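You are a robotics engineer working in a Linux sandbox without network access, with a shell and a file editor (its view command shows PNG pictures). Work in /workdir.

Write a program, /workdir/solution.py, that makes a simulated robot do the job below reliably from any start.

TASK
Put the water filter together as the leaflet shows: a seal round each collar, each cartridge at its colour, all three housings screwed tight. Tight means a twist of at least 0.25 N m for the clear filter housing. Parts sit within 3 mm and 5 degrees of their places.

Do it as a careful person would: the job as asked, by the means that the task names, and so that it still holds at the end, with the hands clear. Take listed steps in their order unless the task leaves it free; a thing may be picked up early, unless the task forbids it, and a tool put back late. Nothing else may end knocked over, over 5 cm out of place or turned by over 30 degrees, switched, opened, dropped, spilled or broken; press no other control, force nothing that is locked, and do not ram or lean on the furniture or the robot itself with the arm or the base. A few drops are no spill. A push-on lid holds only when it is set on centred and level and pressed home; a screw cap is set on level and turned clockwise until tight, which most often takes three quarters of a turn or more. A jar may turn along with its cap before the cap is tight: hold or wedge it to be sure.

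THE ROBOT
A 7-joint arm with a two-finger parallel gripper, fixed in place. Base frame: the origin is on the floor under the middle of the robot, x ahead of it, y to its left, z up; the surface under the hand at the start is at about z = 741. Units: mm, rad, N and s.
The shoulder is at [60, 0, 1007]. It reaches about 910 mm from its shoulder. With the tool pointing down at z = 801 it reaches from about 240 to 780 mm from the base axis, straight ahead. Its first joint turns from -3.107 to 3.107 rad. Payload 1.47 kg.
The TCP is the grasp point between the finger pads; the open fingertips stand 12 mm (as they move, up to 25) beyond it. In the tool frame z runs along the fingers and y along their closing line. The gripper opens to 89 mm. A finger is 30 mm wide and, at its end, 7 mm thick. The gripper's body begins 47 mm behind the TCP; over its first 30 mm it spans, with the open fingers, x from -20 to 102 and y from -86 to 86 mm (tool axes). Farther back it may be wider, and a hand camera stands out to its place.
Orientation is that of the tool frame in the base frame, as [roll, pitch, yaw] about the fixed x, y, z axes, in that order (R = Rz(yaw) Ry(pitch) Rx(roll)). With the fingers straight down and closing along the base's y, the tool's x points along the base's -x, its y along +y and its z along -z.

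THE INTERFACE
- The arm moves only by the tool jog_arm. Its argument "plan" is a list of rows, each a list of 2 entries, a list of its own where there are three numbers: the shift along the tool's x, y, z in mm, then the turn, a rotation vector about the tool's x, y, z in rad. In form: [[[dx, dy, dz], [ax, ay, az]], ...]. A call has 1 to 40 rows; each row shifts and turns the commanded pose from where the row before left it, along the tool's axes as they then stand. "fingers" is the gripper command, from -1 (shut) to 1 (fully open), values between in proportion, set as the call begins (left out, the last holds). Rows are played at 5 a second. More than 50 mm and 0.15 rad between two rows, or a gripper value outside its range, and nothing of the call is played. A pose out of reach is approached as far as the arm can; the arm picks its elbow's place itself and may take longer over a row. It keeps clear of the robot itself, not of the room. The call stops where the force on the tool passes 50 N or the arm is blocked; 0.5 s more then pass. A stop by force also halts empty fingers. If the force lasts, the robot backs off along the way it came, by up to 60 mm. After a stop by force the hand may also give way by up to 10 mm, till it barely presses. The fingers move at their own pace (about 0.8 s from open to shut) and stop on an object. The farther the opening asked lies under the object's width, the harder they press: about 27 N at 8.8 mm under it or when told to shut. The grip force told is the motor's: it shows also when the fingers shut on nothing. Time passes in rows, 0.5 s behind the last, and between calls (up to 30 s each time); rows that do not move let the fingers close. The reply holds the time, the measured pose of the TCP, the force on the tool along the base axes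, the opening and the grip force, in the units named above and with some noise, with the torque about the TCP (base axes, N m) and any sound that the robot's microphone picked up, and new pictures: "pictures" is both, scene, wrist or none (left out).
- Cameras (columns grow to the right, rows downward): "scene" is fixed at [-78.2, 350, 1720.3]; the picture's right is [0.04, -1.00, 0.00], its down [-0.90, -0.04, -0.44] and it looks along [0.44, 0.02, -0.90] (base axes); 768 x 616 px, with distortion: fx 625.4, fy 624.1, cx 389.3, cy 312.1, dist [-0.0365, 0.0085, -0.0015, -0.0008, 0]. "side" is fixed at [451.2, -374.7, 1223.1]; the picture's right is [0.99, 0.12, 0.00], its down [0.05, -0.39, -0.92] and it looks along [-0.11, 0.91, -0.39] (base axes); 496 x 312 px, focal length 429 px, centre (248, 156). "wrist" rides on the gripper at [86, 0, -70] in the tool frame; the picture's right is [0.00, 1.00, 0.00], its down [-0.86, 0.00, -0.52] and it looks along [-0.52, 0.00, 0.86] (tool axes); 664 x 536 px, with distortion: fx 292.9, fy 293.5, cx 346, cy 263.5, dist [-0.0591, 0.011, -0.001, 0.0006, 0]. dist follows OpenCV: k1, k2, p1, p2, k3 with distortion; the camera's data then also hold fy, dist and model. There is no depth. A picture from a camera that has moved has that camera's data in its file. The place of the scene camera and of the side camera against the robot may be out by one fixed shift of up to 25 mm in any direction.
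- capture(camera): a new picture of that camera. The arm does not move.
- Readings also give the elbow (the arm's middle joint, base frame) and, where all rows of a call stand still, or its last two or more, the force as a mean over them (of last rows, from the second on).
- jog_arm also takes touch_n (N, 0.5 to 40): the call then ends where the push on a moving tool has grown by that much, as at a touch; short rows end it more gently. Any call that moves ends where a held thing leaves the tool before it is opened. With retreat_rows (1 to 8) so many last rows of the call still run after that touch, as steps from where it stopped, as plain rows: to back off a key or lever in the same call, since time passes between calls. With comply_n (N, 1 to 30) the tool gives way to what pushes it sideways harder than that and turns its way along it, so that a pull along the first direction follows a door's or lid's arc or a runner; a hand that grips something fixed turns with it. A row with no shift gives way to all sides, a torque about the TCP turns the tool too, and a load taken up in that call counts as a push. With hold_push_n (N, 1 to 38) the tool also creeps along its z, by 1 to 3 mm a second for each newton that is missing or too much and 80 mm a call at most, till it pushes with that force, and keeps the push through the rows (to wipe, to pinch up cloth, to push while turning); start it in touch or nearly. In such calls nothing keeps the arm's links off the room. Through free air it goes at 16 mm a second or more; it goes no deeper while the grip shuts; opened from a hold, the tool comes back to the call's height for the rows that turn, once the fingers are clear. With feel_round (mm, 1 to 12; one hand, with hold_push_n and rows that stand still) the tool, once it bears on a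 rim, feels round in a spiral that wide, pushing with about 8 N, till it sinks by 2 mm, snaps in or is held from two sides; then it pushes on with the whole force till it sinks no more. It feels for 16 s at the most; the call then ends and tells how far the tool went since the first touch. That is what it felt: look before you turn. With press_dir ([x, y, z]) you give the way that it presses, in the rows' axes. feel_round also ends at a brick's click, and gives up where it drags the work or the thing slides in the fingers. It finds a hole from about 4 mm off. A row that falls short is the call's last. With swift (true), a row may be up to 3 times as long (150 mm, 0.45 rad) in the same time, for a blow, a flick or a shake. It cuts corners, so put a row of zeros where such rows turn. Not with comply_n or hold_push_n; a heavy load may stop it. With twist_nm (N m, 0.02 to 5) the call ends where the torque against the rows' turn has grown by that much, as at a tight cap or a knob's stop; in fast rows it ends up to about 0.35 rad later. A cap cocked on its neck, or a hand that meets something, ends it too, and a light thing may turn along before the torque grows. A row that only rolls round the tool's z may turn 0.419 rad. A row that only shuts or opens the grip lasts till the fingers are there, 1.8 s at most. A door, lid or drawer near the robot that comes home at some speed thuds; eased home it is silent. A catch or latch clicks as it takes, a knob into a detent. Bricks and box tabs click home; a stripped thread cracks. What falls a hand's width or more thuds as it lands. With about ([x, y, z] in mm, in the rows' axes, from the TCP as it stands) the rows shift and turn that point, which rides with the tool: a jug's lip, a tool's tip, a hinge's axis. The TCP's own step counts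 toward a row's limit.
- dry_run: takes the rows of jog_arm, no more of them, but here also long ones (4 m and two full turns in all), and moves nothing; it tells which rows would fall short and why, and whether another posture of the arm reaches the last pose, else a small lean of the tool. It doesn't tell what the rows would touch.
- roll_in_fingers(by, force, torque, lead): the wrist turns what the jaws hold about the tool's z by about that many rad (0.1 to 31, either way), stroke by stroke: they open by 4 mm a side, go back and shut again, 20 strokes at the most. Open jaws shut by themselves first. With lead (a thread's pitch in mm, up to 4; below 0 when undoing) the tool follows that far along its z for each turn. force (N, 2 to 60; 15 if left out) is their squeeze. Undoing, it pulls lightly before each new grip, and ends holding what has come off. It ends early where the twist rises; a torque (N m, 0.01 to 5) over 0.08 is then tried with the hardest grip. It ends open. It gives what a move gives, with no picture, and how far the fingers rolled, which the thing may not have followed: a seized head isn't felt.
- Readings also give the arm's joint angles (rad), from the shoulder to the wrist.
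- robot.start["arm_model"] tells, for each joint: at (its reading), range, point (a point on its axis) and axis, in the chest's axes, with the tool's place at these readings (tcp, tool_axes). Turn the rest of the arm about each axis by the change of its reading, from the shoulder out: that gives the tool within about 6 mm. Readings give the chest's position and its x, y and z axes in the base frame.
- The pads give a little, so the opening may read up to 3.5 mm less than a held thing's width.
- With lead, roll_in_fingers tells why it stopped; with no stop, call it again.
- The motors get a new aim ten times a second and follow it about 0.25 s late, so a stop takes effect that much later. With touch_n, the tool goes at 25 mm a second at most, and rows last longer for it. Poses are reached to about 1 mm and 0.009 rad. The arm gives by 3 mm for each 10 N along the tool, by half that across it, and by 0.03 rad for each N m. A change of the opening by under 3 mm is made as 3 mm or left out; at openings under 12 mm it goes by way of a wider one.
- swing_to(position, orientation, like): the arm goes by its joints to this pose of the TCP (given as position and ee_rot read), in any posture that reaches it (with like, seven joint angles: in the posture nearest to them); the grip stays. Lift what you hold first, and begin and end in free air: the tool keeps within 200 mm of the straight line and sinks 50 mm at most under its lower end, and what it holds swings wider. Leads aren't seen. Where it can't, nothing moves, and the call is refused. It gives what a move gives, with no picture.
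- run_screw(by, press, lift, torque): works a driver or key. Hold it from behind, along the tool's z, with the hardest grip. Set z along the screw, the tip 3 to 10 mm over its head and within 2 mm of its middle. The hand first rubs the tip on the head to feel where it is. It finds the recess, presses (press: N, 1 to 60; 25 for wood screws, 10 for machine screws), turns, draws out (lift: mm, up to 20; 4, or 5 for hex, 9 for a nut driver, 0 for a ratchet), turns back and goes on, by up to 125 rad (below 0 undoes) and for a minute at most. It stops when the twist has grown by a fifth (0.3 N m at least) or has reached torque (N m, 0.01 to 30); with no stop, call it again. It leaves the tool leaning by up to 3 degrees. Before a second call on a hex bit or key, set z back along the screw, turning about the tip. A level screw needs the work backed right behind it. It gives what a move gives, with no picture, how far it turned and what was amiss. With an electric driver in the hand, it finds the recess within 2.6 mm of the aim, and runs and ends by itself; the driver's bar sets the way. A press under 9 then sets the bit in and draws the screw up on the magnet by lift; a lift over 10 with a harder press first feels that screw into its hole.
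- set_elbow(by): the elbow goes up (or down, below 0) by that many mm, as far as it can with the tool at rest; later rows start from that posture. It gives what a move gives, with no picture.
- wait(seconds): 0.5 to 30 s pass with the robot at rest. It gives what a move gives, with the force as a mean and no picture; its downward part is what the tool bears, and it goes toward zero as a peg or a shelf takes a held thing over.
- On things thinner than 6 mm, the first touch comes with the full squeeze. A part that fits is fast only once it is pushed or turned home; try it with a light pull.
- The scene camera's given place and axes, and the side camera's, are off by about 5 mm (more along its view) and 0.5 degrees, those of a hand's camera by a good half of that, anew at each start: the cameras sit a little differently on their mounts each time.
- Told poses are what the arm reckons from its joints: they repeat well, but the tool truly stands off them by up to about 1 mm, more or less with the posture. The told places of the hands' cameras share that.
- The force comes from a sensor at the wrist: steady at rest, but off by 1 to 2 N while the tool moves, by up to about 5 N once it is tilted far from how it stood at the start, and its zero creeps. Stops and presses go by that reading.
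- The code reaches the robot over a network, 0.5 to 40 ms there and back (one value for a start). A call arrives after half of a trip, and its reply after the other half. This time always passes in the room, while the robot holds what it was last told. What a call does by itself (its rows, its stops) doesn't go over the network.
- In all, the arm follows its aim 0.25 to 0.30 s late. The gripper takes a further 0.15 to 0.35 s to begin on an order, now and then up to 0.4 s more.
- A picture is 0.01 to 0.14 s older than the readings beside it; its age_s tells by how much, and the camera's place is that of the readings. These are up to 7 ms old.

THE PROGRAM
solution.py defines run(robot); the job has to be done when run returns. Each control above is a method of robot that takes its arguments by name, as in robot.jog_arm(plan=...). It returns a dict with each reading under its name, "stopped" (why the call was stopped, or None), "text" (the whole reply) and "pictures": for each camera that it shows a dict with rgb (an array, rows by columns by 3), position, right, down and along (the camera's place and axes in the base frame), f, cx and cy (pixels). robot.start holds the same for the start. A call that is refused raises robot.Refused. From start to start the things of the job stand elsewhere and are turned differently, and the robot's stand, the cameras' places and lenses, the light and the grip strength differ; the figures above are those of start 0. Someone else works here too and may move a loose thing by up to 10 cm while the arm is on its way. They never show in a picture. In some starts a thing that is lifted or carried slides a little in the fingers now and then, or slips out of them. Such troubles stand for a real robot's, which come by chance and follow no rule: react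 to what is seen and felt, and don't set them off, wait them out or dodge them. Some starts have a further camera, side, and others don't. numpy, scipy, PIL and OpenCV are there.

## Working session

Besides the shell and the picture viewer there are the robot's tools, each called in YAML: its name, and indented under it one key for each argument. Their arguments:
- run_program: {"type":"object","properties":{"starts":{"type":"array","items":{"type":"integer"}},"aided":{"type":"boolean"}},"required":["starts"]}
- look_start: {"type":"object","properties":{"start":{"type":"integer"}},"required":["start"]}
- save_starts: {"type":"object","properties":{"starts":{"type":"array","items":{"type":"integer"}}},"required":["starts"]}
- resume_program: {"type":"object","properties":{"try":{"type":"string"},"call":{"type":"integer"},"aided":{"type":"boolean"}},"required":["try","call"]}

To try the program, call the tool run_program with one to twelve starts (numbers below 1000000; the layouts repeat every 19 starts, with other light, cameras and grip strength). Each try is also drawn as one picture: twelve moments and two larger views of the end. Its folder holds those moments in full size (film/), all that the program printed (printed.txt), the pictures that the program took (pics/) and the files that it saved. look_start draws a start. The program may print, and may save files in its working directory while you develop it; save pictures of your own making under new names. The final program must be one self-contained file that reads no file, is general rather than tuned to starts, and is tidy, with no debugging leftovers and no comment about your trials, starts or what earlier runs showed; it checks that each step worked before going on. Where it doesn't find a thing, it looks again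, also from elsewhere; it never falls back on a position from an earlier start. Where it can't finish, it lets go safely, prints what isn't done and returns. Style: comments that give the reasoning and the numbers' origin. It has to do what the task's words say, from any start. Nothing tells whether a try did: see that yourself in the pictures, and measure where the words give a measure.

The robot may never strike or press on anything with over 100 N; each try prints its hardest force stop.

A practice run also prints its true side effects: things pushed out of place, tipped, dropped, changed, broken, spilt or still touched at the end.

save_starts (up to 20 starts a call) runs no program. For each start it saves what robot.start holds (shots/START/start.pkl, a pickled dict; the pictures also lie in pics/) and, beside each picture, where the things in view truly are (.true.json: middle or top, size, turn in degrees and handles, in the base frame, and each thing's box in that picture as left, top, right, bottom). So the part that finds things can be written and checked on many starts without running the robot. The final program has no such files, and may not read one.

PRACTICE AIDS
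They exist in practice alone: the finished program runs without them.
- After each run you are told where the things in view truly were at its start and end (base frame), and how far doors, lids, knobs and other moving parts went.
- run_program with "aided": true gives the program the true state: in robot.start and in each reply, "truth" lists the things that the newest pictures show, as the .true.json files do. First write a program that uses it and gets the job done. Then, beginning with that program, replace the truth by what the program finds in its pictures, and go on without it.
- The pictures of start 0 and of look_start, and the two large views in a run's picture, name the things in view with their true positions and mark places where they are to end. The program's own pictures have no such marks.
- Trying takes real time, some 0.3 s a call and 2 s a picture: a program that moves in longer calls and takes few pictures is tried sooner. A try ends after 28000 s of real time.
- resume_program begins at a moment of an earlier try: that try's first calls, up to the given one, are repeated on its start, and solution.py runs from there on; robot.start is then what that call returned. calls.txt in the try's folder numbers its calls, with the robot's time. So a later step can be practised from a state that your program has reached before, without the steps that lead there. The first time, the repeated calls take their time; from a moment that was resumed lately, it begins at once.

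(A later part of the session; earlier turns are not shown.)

```bash
cd /workdir && wc -l src/*.py && cat src/a_head.py && cat build.sh
```

```text
   254 src/a_head.py
   323 src/b_arm.py
   203 src/c_view.py
   419 src/d_parts.py
   700 src/e_job.py
    20 src/z_drop.py
    96 src/z_log.py
  2015 total
"""Put the water filter together: three seals, then three cartridges, then three housings.

The hand camera finds everything. The three spigots of the filter base serve as its
calibration target, which also gives the height of the table. Each part is looked for afresh
before it is taken, and each collar is looked at again after a part has gone onto it.

Units are mm, rad, N and N m. Positions are in the robot's base frame unless said otherwise.
"""
from collections import Counter
from contextlib import suppress
from dataclasses import dataclass, replace
from itertools import product

import cv2
import numpy as np
from scipy.optimize import least_squares
from scipy.spatial import ConvexHull
from scipy.spatial.transform import Rotation

# ---------------------------------------------------------------------------------------------
# The kit, as measured. Heights count from the table.
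# ---------------------------------------------------------------------------------------------
TABLE_GUESS = 741.0         # from the robot's description; only starts the search for the base
DECK = 38.0                 # top of the filter base, on which seals and cartridges sit
DECK_ENDS = (-134.0, 164.0)  # inlet end and tap end, from the middle collar
DECK_HALF_WIDTH = 51.5
COLLAR_PITCH = 85.0
COLLAR_RADIUS = 23.5
COLLAR_TOP = 53.0
SPIGOT_TOP = 60.0
TAP_TOP = 126.0
COLOURS = ('white', 'black', 'orange')  # from inlet to tap, as leaflet and labels have it

SEAL_RADIUS = 27.0          # to the middle of its cord
SEAL_CORD = 4.0
REST_TOP = 12.0             # the wooden bar on which the seals come
STANDING_HEIGHTS = (0.0, REST_TOP, DECK, COLLAR_TOP)    # on which a part that slipped may come to stand

CARTRIDGE_LENGTH, CARTRIDGE_RADIUS = 110.0, 19.4
BORE_RADIUS = 8.1           # the hole through a cartridge

HOUSING_LENGTH, HOUSING_RADIUS = 139.0, 29.0
CAP_HEIGHT = 16.0           # the blue hexagon on top of a housing
CAP_FLATS = 34.8
CAP_RADIUS = CAP_FLATS / np.sqrt(3)
THREAD_START = 50.0         # height of a housing's mouth when it is set on the collar
THREAD_END = DECK + SEAL_CORD  # and when it has been screwed down onto its seal

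LEAFLET_WIDTH, LEAFLET_DEPTH, LEAFLET_TOP = 420.0, 193.0, 265.0
LEAFLET_LEAN = np.radians(30)

UP = np.array([0.0, 0.0, 1.0])


class Trouble(Exception):
    """A step did not go as planned; the caller looks again and tries anew."""


# ---------------------------------------------------------------------------------------------
# Geometry. All helpers take single values as well as arrays of them.
# ---------------------------------------------------------------------------------------------
def norm(v):
    return np.linalg.norm(v, axis=-1)


def unit(v):
    return v / np.maximum(norm(v), 1e-9)[..., None]


def dot(a, b):
    return np.sum(a * b, axis=-1)


def level(v):
    return v * np.array([1.0, 1.0, 0.0])


def heading(angle):
    return np.stack([np.cos(angle), np.sin(angle), np.zeros_like(angle, dtype=float)], axis=-1)


def bearing(v):
    return np.arctan2(v[..., 1], v[..., 0])


def wrap(angle, period=2 * np.pi):
    return (angle + period / 2) % period - period / 2


def turns(count):
    """So many angles, evenly spread round the circle."""
    return np.arange(count) * 2 * np.pi / count


def rotation(axis, angle=1.0):
    return Rotation.from_rotvec(axis * np.asarray(angle)[..., None]).as_matrix()


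def rotvec(R):
    return Rotation.from_matrix(R).as_rotvec()


def shortest_turn(a, b):
    """The least rotation that takes direction a to direction b."""
    axis = np.cross(a, b)
    return rotation(unit(axis), np.arctan2(norm(axis), dot(a, b)))


def pointing_down(angle):
    """Tool axes with the fingers straight down and the camera's side (x) at this bearing."""
    x = heading(angle)
    return np.stack([x, np.cross(-UP, x), np.broadcast_to(-UP, x.shape)], axis=-1)


def across_axis(axis):
    """Two directions square to an axis and to each other; the first of them is level."""
    first = np.cross(UP, axis)
    first = unit(np.where(norm(first)[..., None] < 1e-6, [1.0, 0.0, 0.0], first))
    return first, np.cross(axis, first)


def combinations(*choices):
    """Every combination of the choices, as one array for each of them."""
    return np.array(list(product(*choices)), dtype=float).T


def outside_by(*excess):
    """Signed distance to a convex body, from how far a point lies beyond each of its faces."""
    excess = np.stack(excess, axis=-1)
    return norm(np.maximum(excess, 0)) + np.minimum(excess.max(axis=-1), 0)


# ---------------------------------------------------------------------------------------------
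# The things on the table. Each tells its distance from given points, for the planner.
# ---------------------------------------------------------------------------------------------
def name_of(kind):
    return f'{kind} cartridge' if kind in COLOURS else kind


@dataclass(eq=False)
class Part:
    kind: str               # 'seal', 'housing', the colour of a cartridge, or the base's 'deck'
    centre: np.ndarray
    axis: np.ndarray        # towards the end that is to be on top
    corner: float = 0.0     # how it is turned about that axis; for a housing, where a corner points
    score: float = 1.0      # how well the pictures bore it out

    @property
    def name(self):
        return name_of(self.kind)

    @property
    def radius(self):
        return {'seal': SEAL_RADIUS + SEAL_CORD / 2, 'housing': HOUSING_RADIUS}.get(self.kind, CARTRIDGE_RADIUS)

    @property
    def length(self):
        return {'seal': SEAL_CORD, 'housing': HOUSING_LENGTH}.get(self.kind, CARTRIDGE_LENGTH)

    @property
    def top(self):
        return self.centre + self.axis * self.length / 2

    @property
    def foot(self):
        return self.centre - self.axis * self.length / 2

    @property
    def lying(self):
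        return abs(self.axis[2]) < 0.5

    @property
    def tilt(self):
        return np.arccos(min(1.0, abs(self.axis[2])))

    def moved(self, p, R):
        """The part, given in a frame at p with axes R, in the frame above."""
        corner = R @ ([np.cos(self.corner), np.sin(self.corner)] @ np.array(across_axis(self.axis)))
        return replace(self, centre=p + R @ self.centre, axis=R @ self.axis,
                       corner=bearing(across_axis(R @ self.axis) @ corner))

    def seen_from(self, p, R):
        return self.moved(-R.T @ p, R.T)

    def surface(self):
        a, b = across_axis(self.axis)
        angle, height = combinations(turns(10), np.linspace(-0.5, 0.5, 5) * self.length)[..., None]
        return self.centre + height * self.axis + self.radius * (np.cos(angle) * a + np.sin(angle) * b)

    def distance(self, points):
        offset = points - self.centre
        along = offset @ self.axis
        return outside_by(abs(along) - self.length / 2,
                          norm(offset - along[..., None] * self.axis) - self.radius)


@dataclass(eq=False)
class Base:
    centre: np.ndarray      # on the table, under the middle collar
    angle: float            # bearing from the inlet to the tap

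    @property
    def axes(self):
        return rotation(UP, self.angle)

    def collar(self, index, height=0.0):
        return self.centre + heading(self.angle) * (index - 1) * COLLAR_PITCH + UP * height

    def nearest_collar(self, point):
        """Its index, and the level way from its axis to the point."""
        index = int(np.clip(round((point - self.centre) @ heading(self.angle) / COLLAR_PITCH) + 1, 0, 2))
        return index, level(point - self.collar(index))

    def seated(self, index, kind):
        """A part as it is to sit on a collar."""
        part = Part(kind, self.collar(index, THREAD_END if kind == 'housing' else DECK), UP)
        return replace(part, centre=part.top)

    def distance(self, points):
        x, y, z = np.moveaxis((points - self.centre) @ self.axes, -1, 0)
        deck = outside_by(DECK_ENDS[0] - x, x - DECK_ENDS[1], abs(y) - DECK_HALF_WIDTH, z - DECK)
        # The tap rises 146 mm along and 28 mm across, and arcs out to 198 mm.
        tap = outside_by(abs(x - 170) - 35, abs(y - 28) - 12, z - TAP_TOP)
        off_axis = np.hypot(np.minimum(abs(x), abs(abs(x) - COLLAR_PITCH)), y)
        collars = outside_by(off_axis - COLLAR_RADIUS, z - COLLAR_TOP)
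        spigots = outside_by(off_axis - BORE_RADIUS, z - SPIGOT_TOP)
        return np.min([deck, tap, collars, spigots], axis=0)


@dataclass(eq=False)
class Leaflet:
    foot: np.ndarray        # middle of its front edge on the table
    angle: float            # bearing in which it leans back

    def distance(self, points):
        x, y, z = np.moveaxis((points - self.foot) @ rotation(UP, self.angle), -1, 0)
        return outside_by(z * np.sin(LEAFLET_LEAN) - x * np.cos(LEAFLET_LEAN), x - LEAFLET_DEPTH,
                          abs(y) - LEAFLET_WIDTH / 2, z - LEAFLET_TOP) - 4    # it is found to about 4 mm


@dataclass(eq=False)
class Table:
    z: float
    known: list             # points known to be on it, as things were seen resting there

    def overhang(self, points):
        """How far points may be beyond its edge. It is convex, so what lies between known points is on it."""
        sides = ConvexHull(np.array(self.known)[:, :2]).equations
        return (points[:, :2] @ sides[:, :2].T + sides[:, 2]).max(axis=1)

    def distance(self, points):
        return points[..., 2] - self.z


cd /workdir; cat src/[a-e]_*.py > final.py
if [ "$1" = final ]; then cp final.py solution.py; else cat final.py src/z_log.py > solution.py; fi
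if [ "$1" = drop ]; then echo "SEED = ${2:-0}" >> solution.py; cat src/z_drop.py >> solution.py; fi
python3 -c "import solution"; python3 -m pyflakes final.py 2>/dev/null; true
```

```bash
cd /workdir && cat src/b_arm.py
```

```text
# ---------------------------------------------------------------------------------------------
# The arm
# ---------------------------------------------------------------------------------------------
FULL_OPENING = 89.0
STILL = [[0, 0, 0], [0, 0, 0]]


def finger_reach(opening):
    """How far the fingertips stand beyond the TCP; they swing forward as they close."""
    return np.interp(opening, [24, 38, 50, 58, 66, 75, 89], [25.5, 24, 22.6, 21.3, 19.8, 17.4, 12])


def hand_points(opening):
    """Points on fingers, gripper body and camera, in the tool frame."""
    points = []
    # A finger is 30 mm wide; it is 7 mm thick at its end and swells towards the knuckle.
    for (back, thick), x, side in product([(0, 7), (12, 9), (24, 13), (36, 20), (48, 32), (60, 41)],
                                          [-15, 0, 15], [-1, 1]):
        points += [[x, side * (opening / 2 + y), finger_reach(opening) - back] for y in (0, thick)]
    points += product([-20, 0, 20], [-40, -20, 0, 20, 40], [-47])
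    points += product([-38, 0, 38], [-55, -28, 0, 28, 55], [-77, -110])
    camera = [(102, -58), (84, -69), (66, -80), (116, -80), (80, -104), (58, -110)]
    points += [[x, y, z] for (x, z), y in product(camera, [-22, 0, 22])]
    return np.array(points, dtype=float)


class Kinematics:
    """The arm's model from robot.start, worked for many postures at once."""

    LEVER = 300.0           # mm that weigh as much as one radian

    def __init__(self, start):
        model = start['arm_model']
        chest, axes = np.array(start['chest position']), np.array(start['chest axes'])
        self.at = np.array(model['at'])
        self.low, self.high = np.array(model['range']).T
        self.points = np.array(model['point']) @ axes + chest
        self.axes = unit(np.array(model['axis']) @ axes)
        self.tcp = np.array(model['tcp']) @ axes + chest
        self.tool = (np.array(model['tool_axes']) @ axes).T
        self.shoulder = self.points[0]

    def forward(self, q):
        """TCP, tool axes, and a point and the axis of each joint."""
        steps = rotation((self.axes * (q - self.at)[..., None]).reshape(-1, 3)).reshape(-1, 7, 3, 3)
        R, shift = np.tile(np.eye(3), (len(q), 1, 1)), np.zeros((len(q), 3))
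        points, axes = np.empty((2, len(q), 7, 3))
        for j in range(7):
            points[:, j], axes[:, j] = R @ self.points[j] + shift, R @ self.axes[j]
            R = R @ steps[:, j]
            shift = points[:, j] - R @ self.points[j]
        return R @ self.tcp + shift, R @ self.tool, points, axes

    def step(self, q, p, R, elbow_up=False):
        """One damped least-squares step towards the poses, and the error before it in mm."""
        tcp, tool, points, axes = self.forward(q)
        error = np.hstack([(p - tcp) / self.LEVER, rotvec(R @ tool.transpose(0, 2, 1))])
        effect = np.concatenate([np.cross(axes, tcp[:, None] - points) / self.LEVER, axes], axis=2)
        if elbow_up:
            effect[:, 2] = 0
        normal = effect.transpose(0, 2, 1) @ effect + 3e-4 * np.eye(6)
        change = (effect @ np.linalg.solve(normal, error[..., None]))[..., 0]
        return q + change / np.maximum(1, abs(change).max(axis=1) / 0.5)[:, None], norm(error) * self.LEVER

    def solve(self, p, R):
        """Postures with the elbow up for these poses, and how awkward each is (inf: no good)."""
        q = np.tile([0.0, 0.3, 0.0, 1.7, 0.0, 1.1, 0.0], (len(p), 1))
        q[:, 0] = bearing(p - 150 * R[:, :, 2] - self.shoulder)
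        tool = self.forward(q)[1]
        tool = shortest_turn(tool[:, :, 2], R[:, :, 2]) @ tool
        q[:, 6] = np.arctan2(dot(R[:, :, 0], tool[:, :, 1]), dot(R[:, :, 0], tool[:, :, 0]))
        for _ in range(16):
            q, error = self.step(q, p, R, elbow_up=True)
        q[:, 6] = wrap(q[:, 6])
        slack = self.slack(q)
        return q, np.where((error < 1) & (slack.min(axis=1) > 0), np.exp(-slack / 0.25).sum(axis=1), np.inf)

    def slack(self, q):
        """Room (rad) to the joints' ends, to the mast that stands behind the arm, and to the three
        postures in which the arm locks up: elbow straight, wrist straight, and wrist over the shoulder."""
        ends = np.minimum(q - self.low, self.high - q).min(axis=1)
        wrist = norm(level(self.forward(q)[2][:, 5] - self.shoulder))
        return np.column_stack([ends - 0.2, 1.8 - abs(q[:, 0]),
                                q[:, 3] - 0.55, q[:, 5] - 0.35, (wrist - 190) / self.LEVER])

    def follow(self, q, poses):
        """The postures along a path as jog_arm takes it, by the least joint motion; None if it can't."""
        low, high = np.minimum(self.low + 0.06, q - 0.03), np.maximum(self.high - 0.06, q + 0.03)
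        q, postures = q[None], []
        for p, R in poses:
            before = q
            for _ in range(3):
                q, error = self.step(q, p, R)
            if error[0] > 1 or abs(q - before).max() > 0.4 or np.any((q < low) | (q > high)):
                return None
            postures.append(q[0])
        return np.array(postures)


def part_way(start, end, share):
    return start[0] + (end[0] - start[0]) * share, rotation(rotvec(end[1] @ start[1].T), share) @ start[1]


def line(start, end, step=40.0, turn=0.12):
    """Poses at even steps from one pose (left out) to another."""
    count = np.ceil(max(1, norm(end[0] - start[0]) / step, norm(rotvec(end[1] @ start[1].T)) / turn))
    return [part_way(start, end, share) for share in np.arange(1, count + 1) / count]


class Arm:
    """Moves the tool by poses in the base frame and keeps it, and what it holds, off known things."""

    def __init__(self, robot, table):
        self.robot = robot
        self.table = table
        self.kinematics = Kinematics(robot.start)
        self.held = None        # the Part in the fingers, in the tool frame
        self.least_width = 0.0  # the opening under which that part must be gone
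        self.lost = None        # a part that left the fingers, where it did so
        self.read(robot.start)
        self.aim = self.pose    # the commanded pose, from which the rows of jog_arm count

    def read(self, reply):
        self.reply = reply
        self.p = np.array(reply['position'], dtype=float)
        self.R = Rotation.from_euler('xyz', reply['ee_rot']).as_matrix()
        self.q = np.array(reply['joint angles'])
        self.opening = reply['grip_width']

    @property
    def pose(self):
        return self.p, self.R

    def outward(self, point):
        return unit(level(point - self.kinematics.shoulder))

    def jog(self, rows, **options):
        self.read(self.robot.jog_arm(plan=rows, **options))
        return self.reply['stopped']

    def check_hold(self):
        if self.held and self.opening < self.least_width:
            self.lost, self.held, self.aim = self.held.moved(*self.pose), None, self.pose
            raise Trouble(f'the {self.lost.name} left the fingers')

    def play(self, poses, **options):
        """Go through the poses. Returns whether something stopped the arm."""
        for first in range(0, len(poses), 40):
            rows = []
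            for p, R in poses[first:first + 40]:
                back = self.aim[1].T
                rows.append([(back @ (p - self.aim[0])).tolist(), rotvec(back @ R).tolist()])
                self.aim = (p, R)
            stopped = self.jog(rows, **options)
            # Poses are reached to about 1 mm and 0.01 rad; far more means that a row fell short.
            short = norm(self.p - self.aim[0]) > 7 or norm(rotvec(self.R.T @ self.aim[1])) > 0.05
            if stopped or short:
                self.aim = self.pose
            self.check_hold()
            if stopped:
                return True
            if short:
                raise Trouble('the arm fell short of its aim')
        return False

    def move(self, p, R=None, step=20.0):
        """A straight move through free air."""
        if self.play(line(self.aim, (p, self.aim[1] if R is None else R), step)):
            raise Trouble(f'the arm was stopped: {self.reply["stopped"]}')

    def feel(self, p, R=None, force=4.0, step=4.0):
        """A slow straight move that ends at a touch. Returns whether it touched."""
        return self.play(line(self.aim, (p, self.aim[1] if R is None else R), step), touch_n=force)

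    def back_off(self, way):
        """Draw the fingers back along themselves, but not so far that the elbow goes straight."""
        poses = line(self.aim, (self.aim[0] - way * self.aim[1][:, 2], self.aim[1]), step=5)
        while poses and ((postures := self.kinematics.follow(self.q, poses)) is None or postures[-1, 3] < 0.45):
            poses.pop()
        self.play(poses, touch_n=10)

    def trim(self, point, target):
        """Bring a point of the tool frame onto a target, as nearly as the servos allow."""
        for _ in range(3):
            error = target - (self.p + self.R @ point)
            if norm(level(error)) < 0.5 and abs(error[2]) < 2:
                break
            self.move(self.aim[0] + error * (1.0 if norm(error) > 2 else 0.7))

    def set_opening(self, opening):
        self.jog([STILL] * 2, fingers=float(np.clip(2 * opening / FULL_OPENING - 1, -1, 1)))

    def take(self, part, width, tolerance):
        """Shut the fingers on a part and check by the opening that it is between them."""
        self.set_opening(0)
        if abs(self.opening - width) > tolerance:
            raise Trouble(f'the fingers shut to {self.opening} mm on the {part.name}, not to {width} mm')
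        self.held, self.least_width = part.seen_from(*self.pose), width - tolerance

    def release(self, opening):
        self.held = None
        self.set_opening(opening)

    # Planning ---------------------------------------------------------------------------------
    def gaps(self, p, R, q, opening, things, held=None):
        """Least distance from hand, wrist and held part to each thing: poses by things."""
        local = hand_points(opening)
        if held:
            local = np.vstack([local, held.surface()])
        joints = self.kinematics.forward(q)[2]
        # Flange, wrist and forearm are taken as balls of 60 mm radius.
        balls = np.stack([joints[:, 6], joints[:, 6] - 90 * R[:, :, 2], joints[:, 5],
                          0.7 * joints[:, 5] + 0.3 * joints[:, 3]], axis=1)
        points = p[:, None] + local @ R.transpose(0, 2, 1)
        return np.column_stack([np.minimum(thing.distance(points).min(axis=1),
                                           thing.distance(balls).min(axis=1) - 60) for thing in things])

    def rank(self, stations, cost, opening, things):
        """Order the ways of doing something, best first, leaving out those that can't be done.

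        Each station is a pair of arrays, positions and tool axes, with one entry for each way.
        """
        cost = np.array(cost, dtype=float)
        for p, R in stations:
            ways = np.flatnonzero(np.isfinite(cost))
            if len(ways):
                q, awkward = self.kinematics.solve(p[ways], R[ways])
                gaps = self.gaps(p[ways], R[ways], q, opening, things)
                crowded = np.where(gaps.min(axis=1) > 0.5, 4 * np.exp(-np.maximum(gaps, 0) / 10).sum(axis=1), np.inf)
                # The less the wrist has to turn, the shorter the time for which a load is in the air.
                detour = 0.5 * abs(q[:, 6] - self.q[6]) if self.held else 0
                cost[ways] += (awkward + detour) / len(stations) + crowded
        return [way for way in np.argsort(cost) if np.isfinite(cost[way])]

    def climb(self, pose, height, radius):
        """Poses from this one up to a height: straight up at first, then drawn in to a radius from the shoulder."""
        p, R = pose
        inward = -self.outward(p) * max(0, norm(level(p - self.kinematics.shoulder)) - radius)
        count = int(1 + (height - p[2] + 2 * norm(inward)) / 25)
        return [(p + (height - p[2]) * share * UP + inward * share ** 3, R) for share in np.linspace(0, 1, count + 1)]

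    def routes(self, goal):
        """Paths to a pose: the direct one, then ever higher ones."""
        kinematics, tried = self.kinematics, set()
        # A load is carried gently, and a nearly straight elbow has to turn far for a small step.
        step = 10 if self.q[3] < 0.55 else 22 if self.held else 40
        for rise, radius in product([-np.inf, 0, 50, 100, 150, 220, 300], [np.inf, 620, 520, 420]):
            up, down = (self.climb(end, max(end[0][2], max(self.aim[0][2], goal[0][2]) + rise), radius)
                        for end in (self.aim, goal))
            if (*up[-1][0], *down[-1][0]) in tried:
                continue
            tried.add((*up[-1][0], *down[-1][0]))
            postures = kinematics.follow(self.q, up)
            last, awkward = kinematics.solve(down[-1][0][None], down[-1][1][None])
            if postures is None or np.isinf(awkward[0]):
                continue
            # The tool turns as it does when the joints go evenly from one posture to the other.
            # That way round, the last joint never has to pass its end stop.
            first, shift = postures[-1], down[-1][0] - up[-1][0]
            count = int(max(2, norm(shift) / step, abs(last - first).max() / 0.1))
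            shares = np.arange(1, count)[:, None] / count
            tools = kinematics.forward(first + shares * (last - first))[1]
            path = [self.aim]
            for pose in [*up, *zip(up[-1][0] + shares * shift, tools), *down[::-1]]:
                if not (np.allclose(pose[0], path[-1][0]) and np.allclose(pose[1], path[-1][1])):
                    path += line(path[-1], pose, 48, 0.14)
            yield path

    def travel(self, goal, things, then, margin, overhang):
        """Go to a pose by a clear path from which the poses in `then` can be reached as well.

        A load goes at most `overhang` beyond the table. Returns False, without having moved, if there is no such path.
        """
        onward = [goal]
        for pose in then:
            onward += line(onward[-1], pose)
        for path in self.routes(goal):
            p, R = (np.array(column) for column in zip(*path))
            if self.held:
                beyond = self.table.overhang(p + R @ self.held.centre)
                if beyond.max() > max(0, beyond[0], beyond[-1]) + overhang:
                    continue
            postures = self.kinematics.follow(self.q, path + onward)
            if postures is None:
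                continue
            gaps = self.gaps(p, R, postures[:len(path)], self.opening, things, self.held)
            # Near its ends, the path may come about as close to a thing as those ends are.
            near = [0.7 * gaps[end] - 1 + 0.15 * norm(level(p - p[end]))[:, None] for end in (0, -1)]
            if np.all(gaps > np.minimum(margin, np.minimum(*near) + np.minimum(gaps[0], 0))):
                if self.play(path[1:]):
                    raise Trouble(f'the arm was stopped: {self.reply["stopped"]}')
                # Rows are relative, so small errors add up; in free air the reading puts that right.
                self.aim = part_way(self.aim, self.pose, 0.5)
                return True
        return False

    def go_best(self, stations, cost, opening, things, passed=()):
        """Travel to the first station of the best way, and return that way's number (None: no way).

        The things in `passed` are kept clear of on the journey only: the hand is to work on them.
        """
        ways = self.rank(stations, cost, opening, things)
        # The best few are much alike, so a spread of the others is tried as well.
        for overhang, margin, way in product([15, np.inf] if self.held else [np.inf], [25, 8],
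                                             ways[:6] + ways[6::1 + len(ways) // 12]):
            poses = [(p[way], R[way]) for p, R in stations]
            if self.travel(poses[0], [*things, *passed], poses[1:], margin, overhang):
                return way
        return None

    def raise_elbow(self):
        """Jogging lets the elbow wander sideways; swing it back up. The tool must be in free air."""
        q, awkward = self.kinematics.solve(self.aim[0][None], self.aim[1][None])
        if abs(self.q[2]) < 0.65 or np.isinf(awkward[0]):
            return
        try:
            self.read(self.robot.swing_to(position=self.aim[0].tolist(), like=q[0].tolist(),
                                          orientation=Rotation.from_matrix(self.aim[1]).as_euler('xyz').tolist()))
        except self.robot.Refused:
            return
        self.aim = self.pose
```

```bash
cd /workdir && sed -n 1,360p src/e_job.py
```

```text
# ---------------------------------------------------------------------------------------------
# The job
# ---------------------------------------------------------------------------------------------
TIGHT = 0.42    # N m at the wrist: the 0.25 asked for, and a margin for the sensor and for friction
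# The TCP over a housing's mouth when the fingers have its hexagon, their tips just off its shoulder.
CAP_GRIP = HOUSING_LENGTH - CAP_HEIGHT + finger_reach(CAP_FLATS) + 1
CAP_OPENING = 54.0  # clears the hexagon's corners (39.5 mm) by 7 mm a side


class Job:
    def __init__(self, robot):
        self.robot = robot
        self.table = Table(TABLE_GUESS, [])
        self.arm = Arm(robot, self.table)
        self.mount = np.zeros(6)
        self.white = np.ones(3)
        self.base = self.leaflet = self.clutter = None
        self.doubted = None     # the base's pose, if this step has already stopped once to check it
        self.views = []         # the last two pictures of the table
        self.loose = []         # parts seen lying about
        self.fitted = {}        # (collar, kind): the part seen there
        self.tight = set()      # collars whose housing was felt to be tight
        self.tried = []         # where the parts were that the hand has gone for
        self.bad_grasps = []    # poses that did not work, so that the next try is another

    def things(self, *without):
        known = [self.table, self.base, self.leaflet, self.clutter, *self.loose, *self.fitted.values()]
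        return [thing for thing in known if thing is not None and thing not in without]

    # Looking ----------------------------------------------------------------------------------
    def picture(self):
        picture = self.robot.capture(camera='wrist')['pictures']['wrist']
        return View(picture, self.mount, self.white, self.base, holding=self.arm.held is not None)

    def view_of(self, target, distance, aside=0.0, spin=0.0, floor=200.0):
        """Picture a point from about straight above, or from `aside` rad to the left of that.

        With no spin, the picture's top is away from the robot. The TCP stays `floor` over the table.
        """
        arm = self.arm
        if arm.opening < FULL_OPENING - 3:
            arm.set_opening(FULL_OPENING)
        out = arm.outward(target)
        lean, turn, farther = combinations(np.radians(np.arange(-50, 41, 10)), np.radians([0, -25, 25, -50, 50]),
                                           [0, 50, 100, 160])
        # The middle of the picture's free part lies 15 degrees off the tool's z, seen from the
        # camera's place in the tool frame.
        sight = np.array([-np.sin(np.radians(15)), 0, np.cos(np.radians(15))])
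        R = (rotation(np.cross(out, UP), lean) @ rotation(out, -aside)
             @ pointing_down(bearing(out) + spin + turn) @ shortest_turn(sight, UP))
        p = target - R @ np.array([85.0, 0.0, -70.0]) - (distance + farther)[:, None] * (R @ sight)
        cost = 2 * lean ** 2 + 2 * abs(turn) + farther / 100
        cost[p[:, 2] < self.table.z + floor] = np.inf
        if arm.go_best([(p, R)], cost, FULL_OPENING, self.things()) is None:
            raise Trouble('the camera cannot be brought to where it should look')
        return self.picture()

    def stereo(self, target, distance=400.0, floor=200.0):
        """Two pictures of a place, 25 degrees apart, the nearer one first."""
        side = np.sign(np.cross(self.arm.outward(target), self.arm.p - target)[2]) or 1
        return [self.view_of(target, distance, aside, floor=floor) for aside in (0.22 * side, -0.22 * side)]

    def rise(self):
        """Take the hand up to where nothing on the table reaches, and put the elbow up."""
        arm = self.arm
        out = arm.outward(arm.p)
        radius, turn = combinations([400, 460, 520], turns(12))
        p = level(arm.kinematics.shoulder) + radius[:, None] * out + UP * (self.table.z + LEAFLET_TOP + 110)
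        R = pointing_down(bearing(out) + turn)
        arm.go_best([(p, R)], 0.3 * abs(wrap(turn)) + radius / 200, arm.opening, self.things())
        arm.raise_elbow()

    def find_base(self):
        """Find the filter base and the leaflet, and calibrate the camera."""
        self.rise()
        self.base, self.mount = None, np.zeros(6)
        # The scene camera is set up to watch the work, so the search begins where it points.
        scene = self.robot.start['pictures']['scene']
        p, along = np.array(scene['position']), np.array(scene['along'])
        first = p + along * (TABLE_GUESS - p[2]) / along[2]
        shoulder = level(self.arm.kinematics.shoulder) + UP * TABLE_GUESS
        for turn, radius in product([0, 0.5, -0.5, 1.0, -1.0, 1.5, -1.5], [600, 450]):
            target = shoulder + radius * heading(bearing(first - shoulder) + turn)
            try:
                views = self.stereo(target, 460, floor=LEAFLET_TOP + 70)
                base, _ = calibrate(views, spot_base(views, target), self.mount, 9)
                break
            except Trouble as trouble:
                print(f'Looking elsewhere: {trouble}.')
        else:
            raise Trouble('the filter base was not found')
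        self.base, self.table.z, self.white = base, base.centre[2], white_of(views, base)
        for turn in (0, 1.2, -1.2):
            behind = base.centre + 130 * heading(bearing(self.arm.outward(base.centre)) + turn) + 60 * UP
            views += self.stereo(behind, 420, floor=LEAFLET_TOP + 70)
            self.leaflet = spot_leaflet(views, self.table.z)
            if self.leaflet:
                break
        # Turning the camera about the vertical tells an error of its mount from one of the base's place.
        for spin, distance, aside in [(1.5, 300, 0.0), (0.7, 200, 0.3), (-0.7, 200, -0.3), (-1.5, 300, 0.0), (-2.5, 220, 0.0)]:
            views.append(self.view_of(base.collar(1, SPIGOT_TOP), distance, aside, spin, floor=165))
        self.base, self.mount = calibrate(views, base, self.mount, 10)
        # Pictures from above tell the height only to about 3 mm; a touch on the deck tells it to 1 mm.
        table_z = self.straddle(self.base.centre, self.base.angle + np.pi / 2, 66) - DECK
        self.arm.move(self.arm.aim[0] + 50 * UP, step=10)
        if abs(table_z - self.base.centre[2]) > 7:
            raise Trouble('the deck is not felt where it is seen')
        self.base, self.mount = calibrate(views, self.base, self.mount, 3, table_z)
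        self.table.z, self.clutter = self.base.centre[2], Clutter(self.base.centre)
        self.table.known = [self.base.centre + self.base.axes @ [x, y, 0]
                            for x, y in product(DECK_ENDS, [-DECK_HALF_WIDTH, DECK_HALF_WIDTH])]

    def straddle(self, middle, angle, opening, *without):
        """Set the fingertips down on the deck, to either side of a collar at this bearing.

        Returns the height at which they touched something.
        """
        arm = self.arm
        p, R = middle + UP * (DECK + finger_reach(opening)), pointing_down(angle + np.pi / 2 + turns(2))
        stations = [(np.tile(p + height * UP, (2, 1)), R) for height in (50, 6)]
        if arm.go_best(stations, np.zeros(2), opening, self.things(*without)) is None:
            raise Trouble('the collar is out of reach')
        arm.set_opening(opening)
        arm.trim(np.zeros(3), p + 28 * UP)
        if not (arm.feel(arm.aim[0] - 22 * UP, step=2) or arm.feel(arm.aim[0] - 14 * UP, force=2, step=1)):
            raise Trouble('the fingers did not meet the deck')
        return arm.p[2] - finger_reach(arm.opening)

    def follow_base(self, views):
        """Take note if the filter base has been moved, with all that is on it. Returns whether it has."""
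        moved = spot_moved_base(views, self.base)
        if moved:
            print('The filter base has been moved.')
            self.base = moved
            self.fitted = {place: moved.seated(*place) for place in self.fitted}
            for view in views:
                view.base = moved
        return moved is not None

    def is_fitted(self, part):
        collar, offset = self.base.nearest_collar(part.centre)
        return (collar, part.kind) in self.fitted and norm(offset) < 5 and part.tilt < np.radians(12)

    def look_at(self, place, wanted=None):
        """Bring the loose parts and the map up to date round a place. Returns the parts seen."""
        middle = level(place) + UP * self.table.z
        views = self.views = self.stereo(middle + 40 * UP)
        found = [part for part in spot_parts(views, middle, [wanted] * (wanted in COLOURS)) if not self.is_fitted(part)]

        def outdated(old):
            return (all(view.shows(old.surface(), 30).all() for view in views) and norm(old.centre - middle) < 220
                    or any(new.kind == old.kind and (new.kind in COLOURS or norm(new.centre - old.centre) < 50)
                           for new in found))

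        self.loose = found + [old for old in self.loose if not outdated(old)]
        self.table.known += [part.centre for part in found if part.score > 0.6]
        self.clutter.update(views, [*self.loose, *self.fitted.values()])
        return found

    def places_to_look(self):
        """Places that between them show the table round the base, the nearer ones first."""
        along, across, _ = self.base.axes.T
        if across @ self.arm.outward(self.base.centre) < 0:
            along, across = -along, -across
        return [self.base.centre + a * along + b * across for a, b in
                [(-270, 80), (-230, -130), (230, -150), (270, 40), (0, -180), (0, 80), (-460, -30), (450, -70)]]

    def survey(self):
        """Look round until all nine parts have been seen, so that the hand can keep off them."""
        for place in self.places_to_look():
            with suppress(Trouble):
                self.look_at(place)
            if len(self.loose) >= 9:
                return

    def find(self, kind, near):
        """A loose part of this kind, just seen.

        One that lies on the base is taken first, then one that slipped, then the nearest to a point.
        """
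        def remoteness(part):
            on_base = self.base.distance(level(part.centre) + UP * self.table.z) < 10
            tries = sum(norm(part.centre - centre) < 10 for centre in self.tried)
            return norm(level(part.centre - near)) + 300 * part.lying + 60 * tries - 2000 * on_base - 900 * (part is lost)

        lost, self.arm.lost = self.arm.lost, None
        known = sorted([lost] * (lost is not None) + self.loose, key=remoteness)
        for place in [part.centre for part in known if part.kind == kind] + self.places_to_look():
            with suppress(Trouble):
                for _ in range(2):
                    found = [part for part in self.look_at(place, kind) if part.kind == kind]
                    if not found:
                        break
                    part = min(found, key=remoteness)
                    if norm(level(part.centre - place)) < 110:
                        self.tried.append(part.centre)
                        return part
                    place = part.centre     # it is near the pictures' edge: look straight at it
        raise Trouble(f'no loose {name_of(kind)} is to be seen')

    def inspect(self, collar, kind):
        """Look whether a part is on its collar. Returns it as seen, seated or not, or None."""
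        views = self.stereo(self.base.seated(collar, kind).top, 260, floor=170)
        if self.follow_base(views):
            views = self.stereo(self.base.seated(collar, kind).top, 260, floor=170)
        seated = self.base.seated(collar, kind)
        part = spot_on_collar(views, seated)
        # A seal caught on the rim leans by 16 degrees or more, and a cartridge on the rim stands
        # 15 mm high. A housing counts as set on from the collar's top downwards.
        rise = COLLAR_TOP - THREAD_END + 5 if kind == 'housing' else 6
        self.fitted.pop((collar, kind), None)
        if (part and part.tilt < np.radians(8) and part.centre[2] - seated.centre[2] < rise
                and norm(level(part.centre - seated.centre)) < (7 if kind == 'housing' else 3.5)):
            self.fitted[collar, kind] = part
            self.loose = [other for other in self.loose if not self.is_fitted(other)]
        return part

    # Taking hold ------------------------------------------------------------------------------
    def approach(self, part, p, R, cost, opening, back, lift):
        """Choose one of the grasps (p, R), stop `back` mm short of it, and look at the part once more.

        Returns the part and the grasp as that look corrects them, or None if no grasp can be had.
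        """
        arm = self.arm
        for bad_p, bad_R in self.bad_grasps:
            cost = cost + 4 * np.exp(-norm(p - bad_p) / 25 - norm(R[:, :, 0] - bad_R[:, 0]))
        stations = [(p - back * R[:, :, 2], R), (p, R), (p + lift * UP, R)]
        way = arm.go_best(stations, cost, opening, self.things(part), passed=[part])
        if way is None:
            return None
        view = self.picture()
        seen = fit_resting([view], part, windows=(8, 6, 4, 3))
        if seen.score < 0.45 or norm(seen.centre - part.centre) > 7:
            raise Trouble(f'the {part.name} is not where it was seen')
        # All three pictures tell its place best, the close one alone how a hexagon is turned.
        seen = replace(fit_resting([*self.views, view], seen, windows=(3, 3, 2)), corner=seen.corner)
        turn = shortest_turn(part.axis, seen.axis) if part.lying else np.eye(3)
        if part.kind == 'housing' and not part.lying:
            turn = rotation(UP, wrap(seen.corner - part.corner, np.pi / 3))
        grasp = seen.centre + turn @ (p[way] - part.centre), turn @ R[way]
        self.bad_grasps.append(grasp)
        arm.set_opening(opening)
        arm.move(grasp[0] - back * grasp[1][:, 2], grasp[1])
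        return seen, *grasp

    def lift(self, part, seen, width, tolerance=5.5):
        self.arm.take(seen, width, tolerance)
        self.bad_grasps.clear()
        self.loose.remove(part)
        self.clutter.clear(seen)
        self.arm.move(self.arm.aim[0] + 25 * UP, step=8)

    def grasp(self, part, p, R, cost, opening, width, back, lift):
        """Take a cartridge or housing by one of the grasps and lift it. Returns False if none can be had."""
        chosen = self.approach(part, p, R, cost, opening, back, lift)
        if chosen is None:
            return False
        seen, p, _ = chosen
        if self.arm.feel(p, step=5) and norm(self.arm.p - p) > 6:
            raise Trouble(f'the hand met something on its way to the {part.name}')
        self.arm.trim(np.zeros(3), level(p) + UP * self.arm.p[2])
        self.lift(part, seen, width)
        return True

    def pick_seal(self, seal):
        """Pinch the seal's cord, one finger inside the ring and one outside: so it stays round."""
        arm, opening = self.arm, 18.0
        angle, side = combinations(turns(48), [-1, 1])
        R = pointing_down(angle)
        spoke = side[:, None] * R[:, :, 1]
        spoke = unit(spoke - seal.axis * (spoke @ seal.axis)[:, None])
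        # The flat inner finger meets the ring with its edges, 20 mm from the centre, and the outer
        # one at 29 mm. So the TCP belongs at 24.5 mm, and the opening will read about 8.5 mm.
        tips = seal.centre + 24.5 * spoke
        # Where a seal lies aslant, the tips must get under its cord along all their width.
        slope = abs(R[:, :, 0] @ seal.axis)
        floor = self.table.z + DECK * (seal.centre[2] > self.table.z + DECK - 3)
        tips[:, 2] = np.maximum(tips[:, 2] - 15 * slope - 3, floor + 1)
        chosen = self.approach(seal, tips + UP * finger_reach(opening), R, 12 * slope + 8 * spoke[:, 2], opening, 65, 50)
        if chosen is None:
            raise Trouble('the seal is out of reach')
        seen, p, _ = chosen
        over = level(p) + UP * (seen.surface()[:, 2].max() + 5 + finger_reach(opening))
        if arm.feel(over, step=5):
            raise Trouble('the hand met something on its way to the seal')
        arm.trim(np.zeros(3), over)
        # The cord is only 4 mm thick, so feel for what it lies on and pinch just above that.
        if arm.feel(arm.aim[0] + p - over - 4 * UP, force=2, step=1):
            arm.move(arm.aim[0] + 0.6 * UP)
        # A lean of under 6 degrees is within what the pictures tell.
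        self.lift(seal, seen if seen.tilt > np.radians(6) else replace(seen, axis=UP), 8.5, tolerance=2.8)
        arm.least_width = 2.0   # it may well twist in the pinch and still be held

    def pick_standing(self, part, lift):
        """Take a standing part round the top of its body, with the tool leaning if it is far off."""
        angle, lean = combinations(turns(24), np.radians([0, -12, 12, -24, 24, -36, 36, 45]))
        R = pointing_down(bearing(self.arm.outward(part.centre)) + angle) @ rotation(np.array([0.0, 1.0, 0.0]), lean)
        # Held at its very end, a part swings in the fingers; 24 mm down, the pads' whole length bears.
        p = np.tile(part.top - 24 * part.axis, (len(R), 1))
        return self.grasp(part, p, R, 2 * abs(lean), 2 * part.radius + 22, 2 * part.radius, 75, lift)

    @staticmethod
    def cap_grasps(housing):
        """The six ways to take a standing housing by its hexagon.

        As the opening shows, the grip is narrowest, and so steadiest, across the corners that are seen.
        """
        return np.tile(housing.foot + UP * CAP_GRIP, (6, 1)), pointing_down(housing.corner + np.pi / 2 + turns(6))

    @staticmethod
    def lying_grasps(part, to_stand, snug=False):
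        """Ways to take a lying part round its body, what speaks against each, and the opening for them.

        If it is to be stood up, the tool leans towards its top, so as still to point downwards then.
        Otherwise it may lean either way, which adds some 50 mm of reach for every 10 degrees.
        """
        leans, shifts = (([25, 18, 32, 40], [22, 10, -2, -18]) if to_stand else
                         ([0, -15, 15, -30, 30, -42, 42], [5, 25, -20, -42]))
        rolls = [0, -8, 8, -16, 16] + snug * [-24, 24]
        lean, shift, roll, flip = combinations(np.radians(leans), shifts, np.radians(rolls), [0, np.pi])
        R = (rotation(part.axis, roll) @ rotation(np.cross(UP, part.axis), lean)
             @ pointing_down(bearing(part.axis) + flip))
        # The fingertips reach half the radius past the axis: enough to hold, and clear of the table.
        # In a tight place, they keep close to the part and only just pass its axis.
        width = 2 * part.radius
        depth, opening = (4, width + 6) if snug else (part.radius / 2, width + 16)
        p = part.centre + shift[:, None] * part.axis - (finger_reach(width) - depth) * R[:, :, 2]
        cost = 2 * abs(lean - lean[0]) + 3 * abs(roll) + abs(shift - shift[0]) / 20
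        if to_stand:
            over_foot = ((p[:, None] + hand_points(width) @ R.transpose(0, 2, 1) - part.foot) @ part.axis).min(axis=1)
            cost += np.where(over_foot > 12, flip, np.inf)  # flipped, the camera will hang under the hand
        return p, R, cost, opening

    def pick_lying(self, part, to_stand, snug=False):
        return self.grasp(part, *self.lying_grasps(part, to_stand, snug), 2 * part.radius, 75, 40)

    def roll_free(self, part):
        """Roll a lying part a little way off what it lies against. Returns False if that can't help."""
        arm, side = self.arm, across_axis(part.axis)[0]

        def grasps_after(shift):
            p, R, cost, opening = self.lying_grasps(replace(part, centre=part.centre + shift * side), False, snug=True)
            return len(arm.rank([(p, R)], cost, opening, self.things(part)))

        shift = max([6, -6, 12, -12, 18, -18, 24, -24], key=grasps_after)
        if not grasps_after(shift):
            return False
        # The part goes half as far as the shut fingertips on it, and these are 14 mm across.
        stroke = 2 * np.clip(shift, -11, 11) * side
        along, roll, flip = combinations([0, 20, -20, 40, -40], np.radians([0, -8, 8, -16, 16]), [0, np.pi])
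        R = rotation(part.axis, roll) @ pointing_down(bearing(part.axis) + flip)
        p = part.centre + along[:, None] * part.axis + part.radius * UP - stroke / 4 - finger_reach(0) * R[:, :, 2]
        arm.set_opening(0)
        way = arm.go_best([(p + 25 * UP, R), (p, R), (p + stroke, R)], abs(along) / 20 + 6 * abs(roll), 0,
                          self.things(part), passed=[part])
        if way is None:
            return False
        arm.feel(p[way] - 8 * UP, force=2, step=1)
        arm.jog([[(stroke @ R[way] / 15).tolist(), [0, 0, 0]]] * 15 + [STILL], hold_push_n=3)
        arm.aim = arm.pose
```

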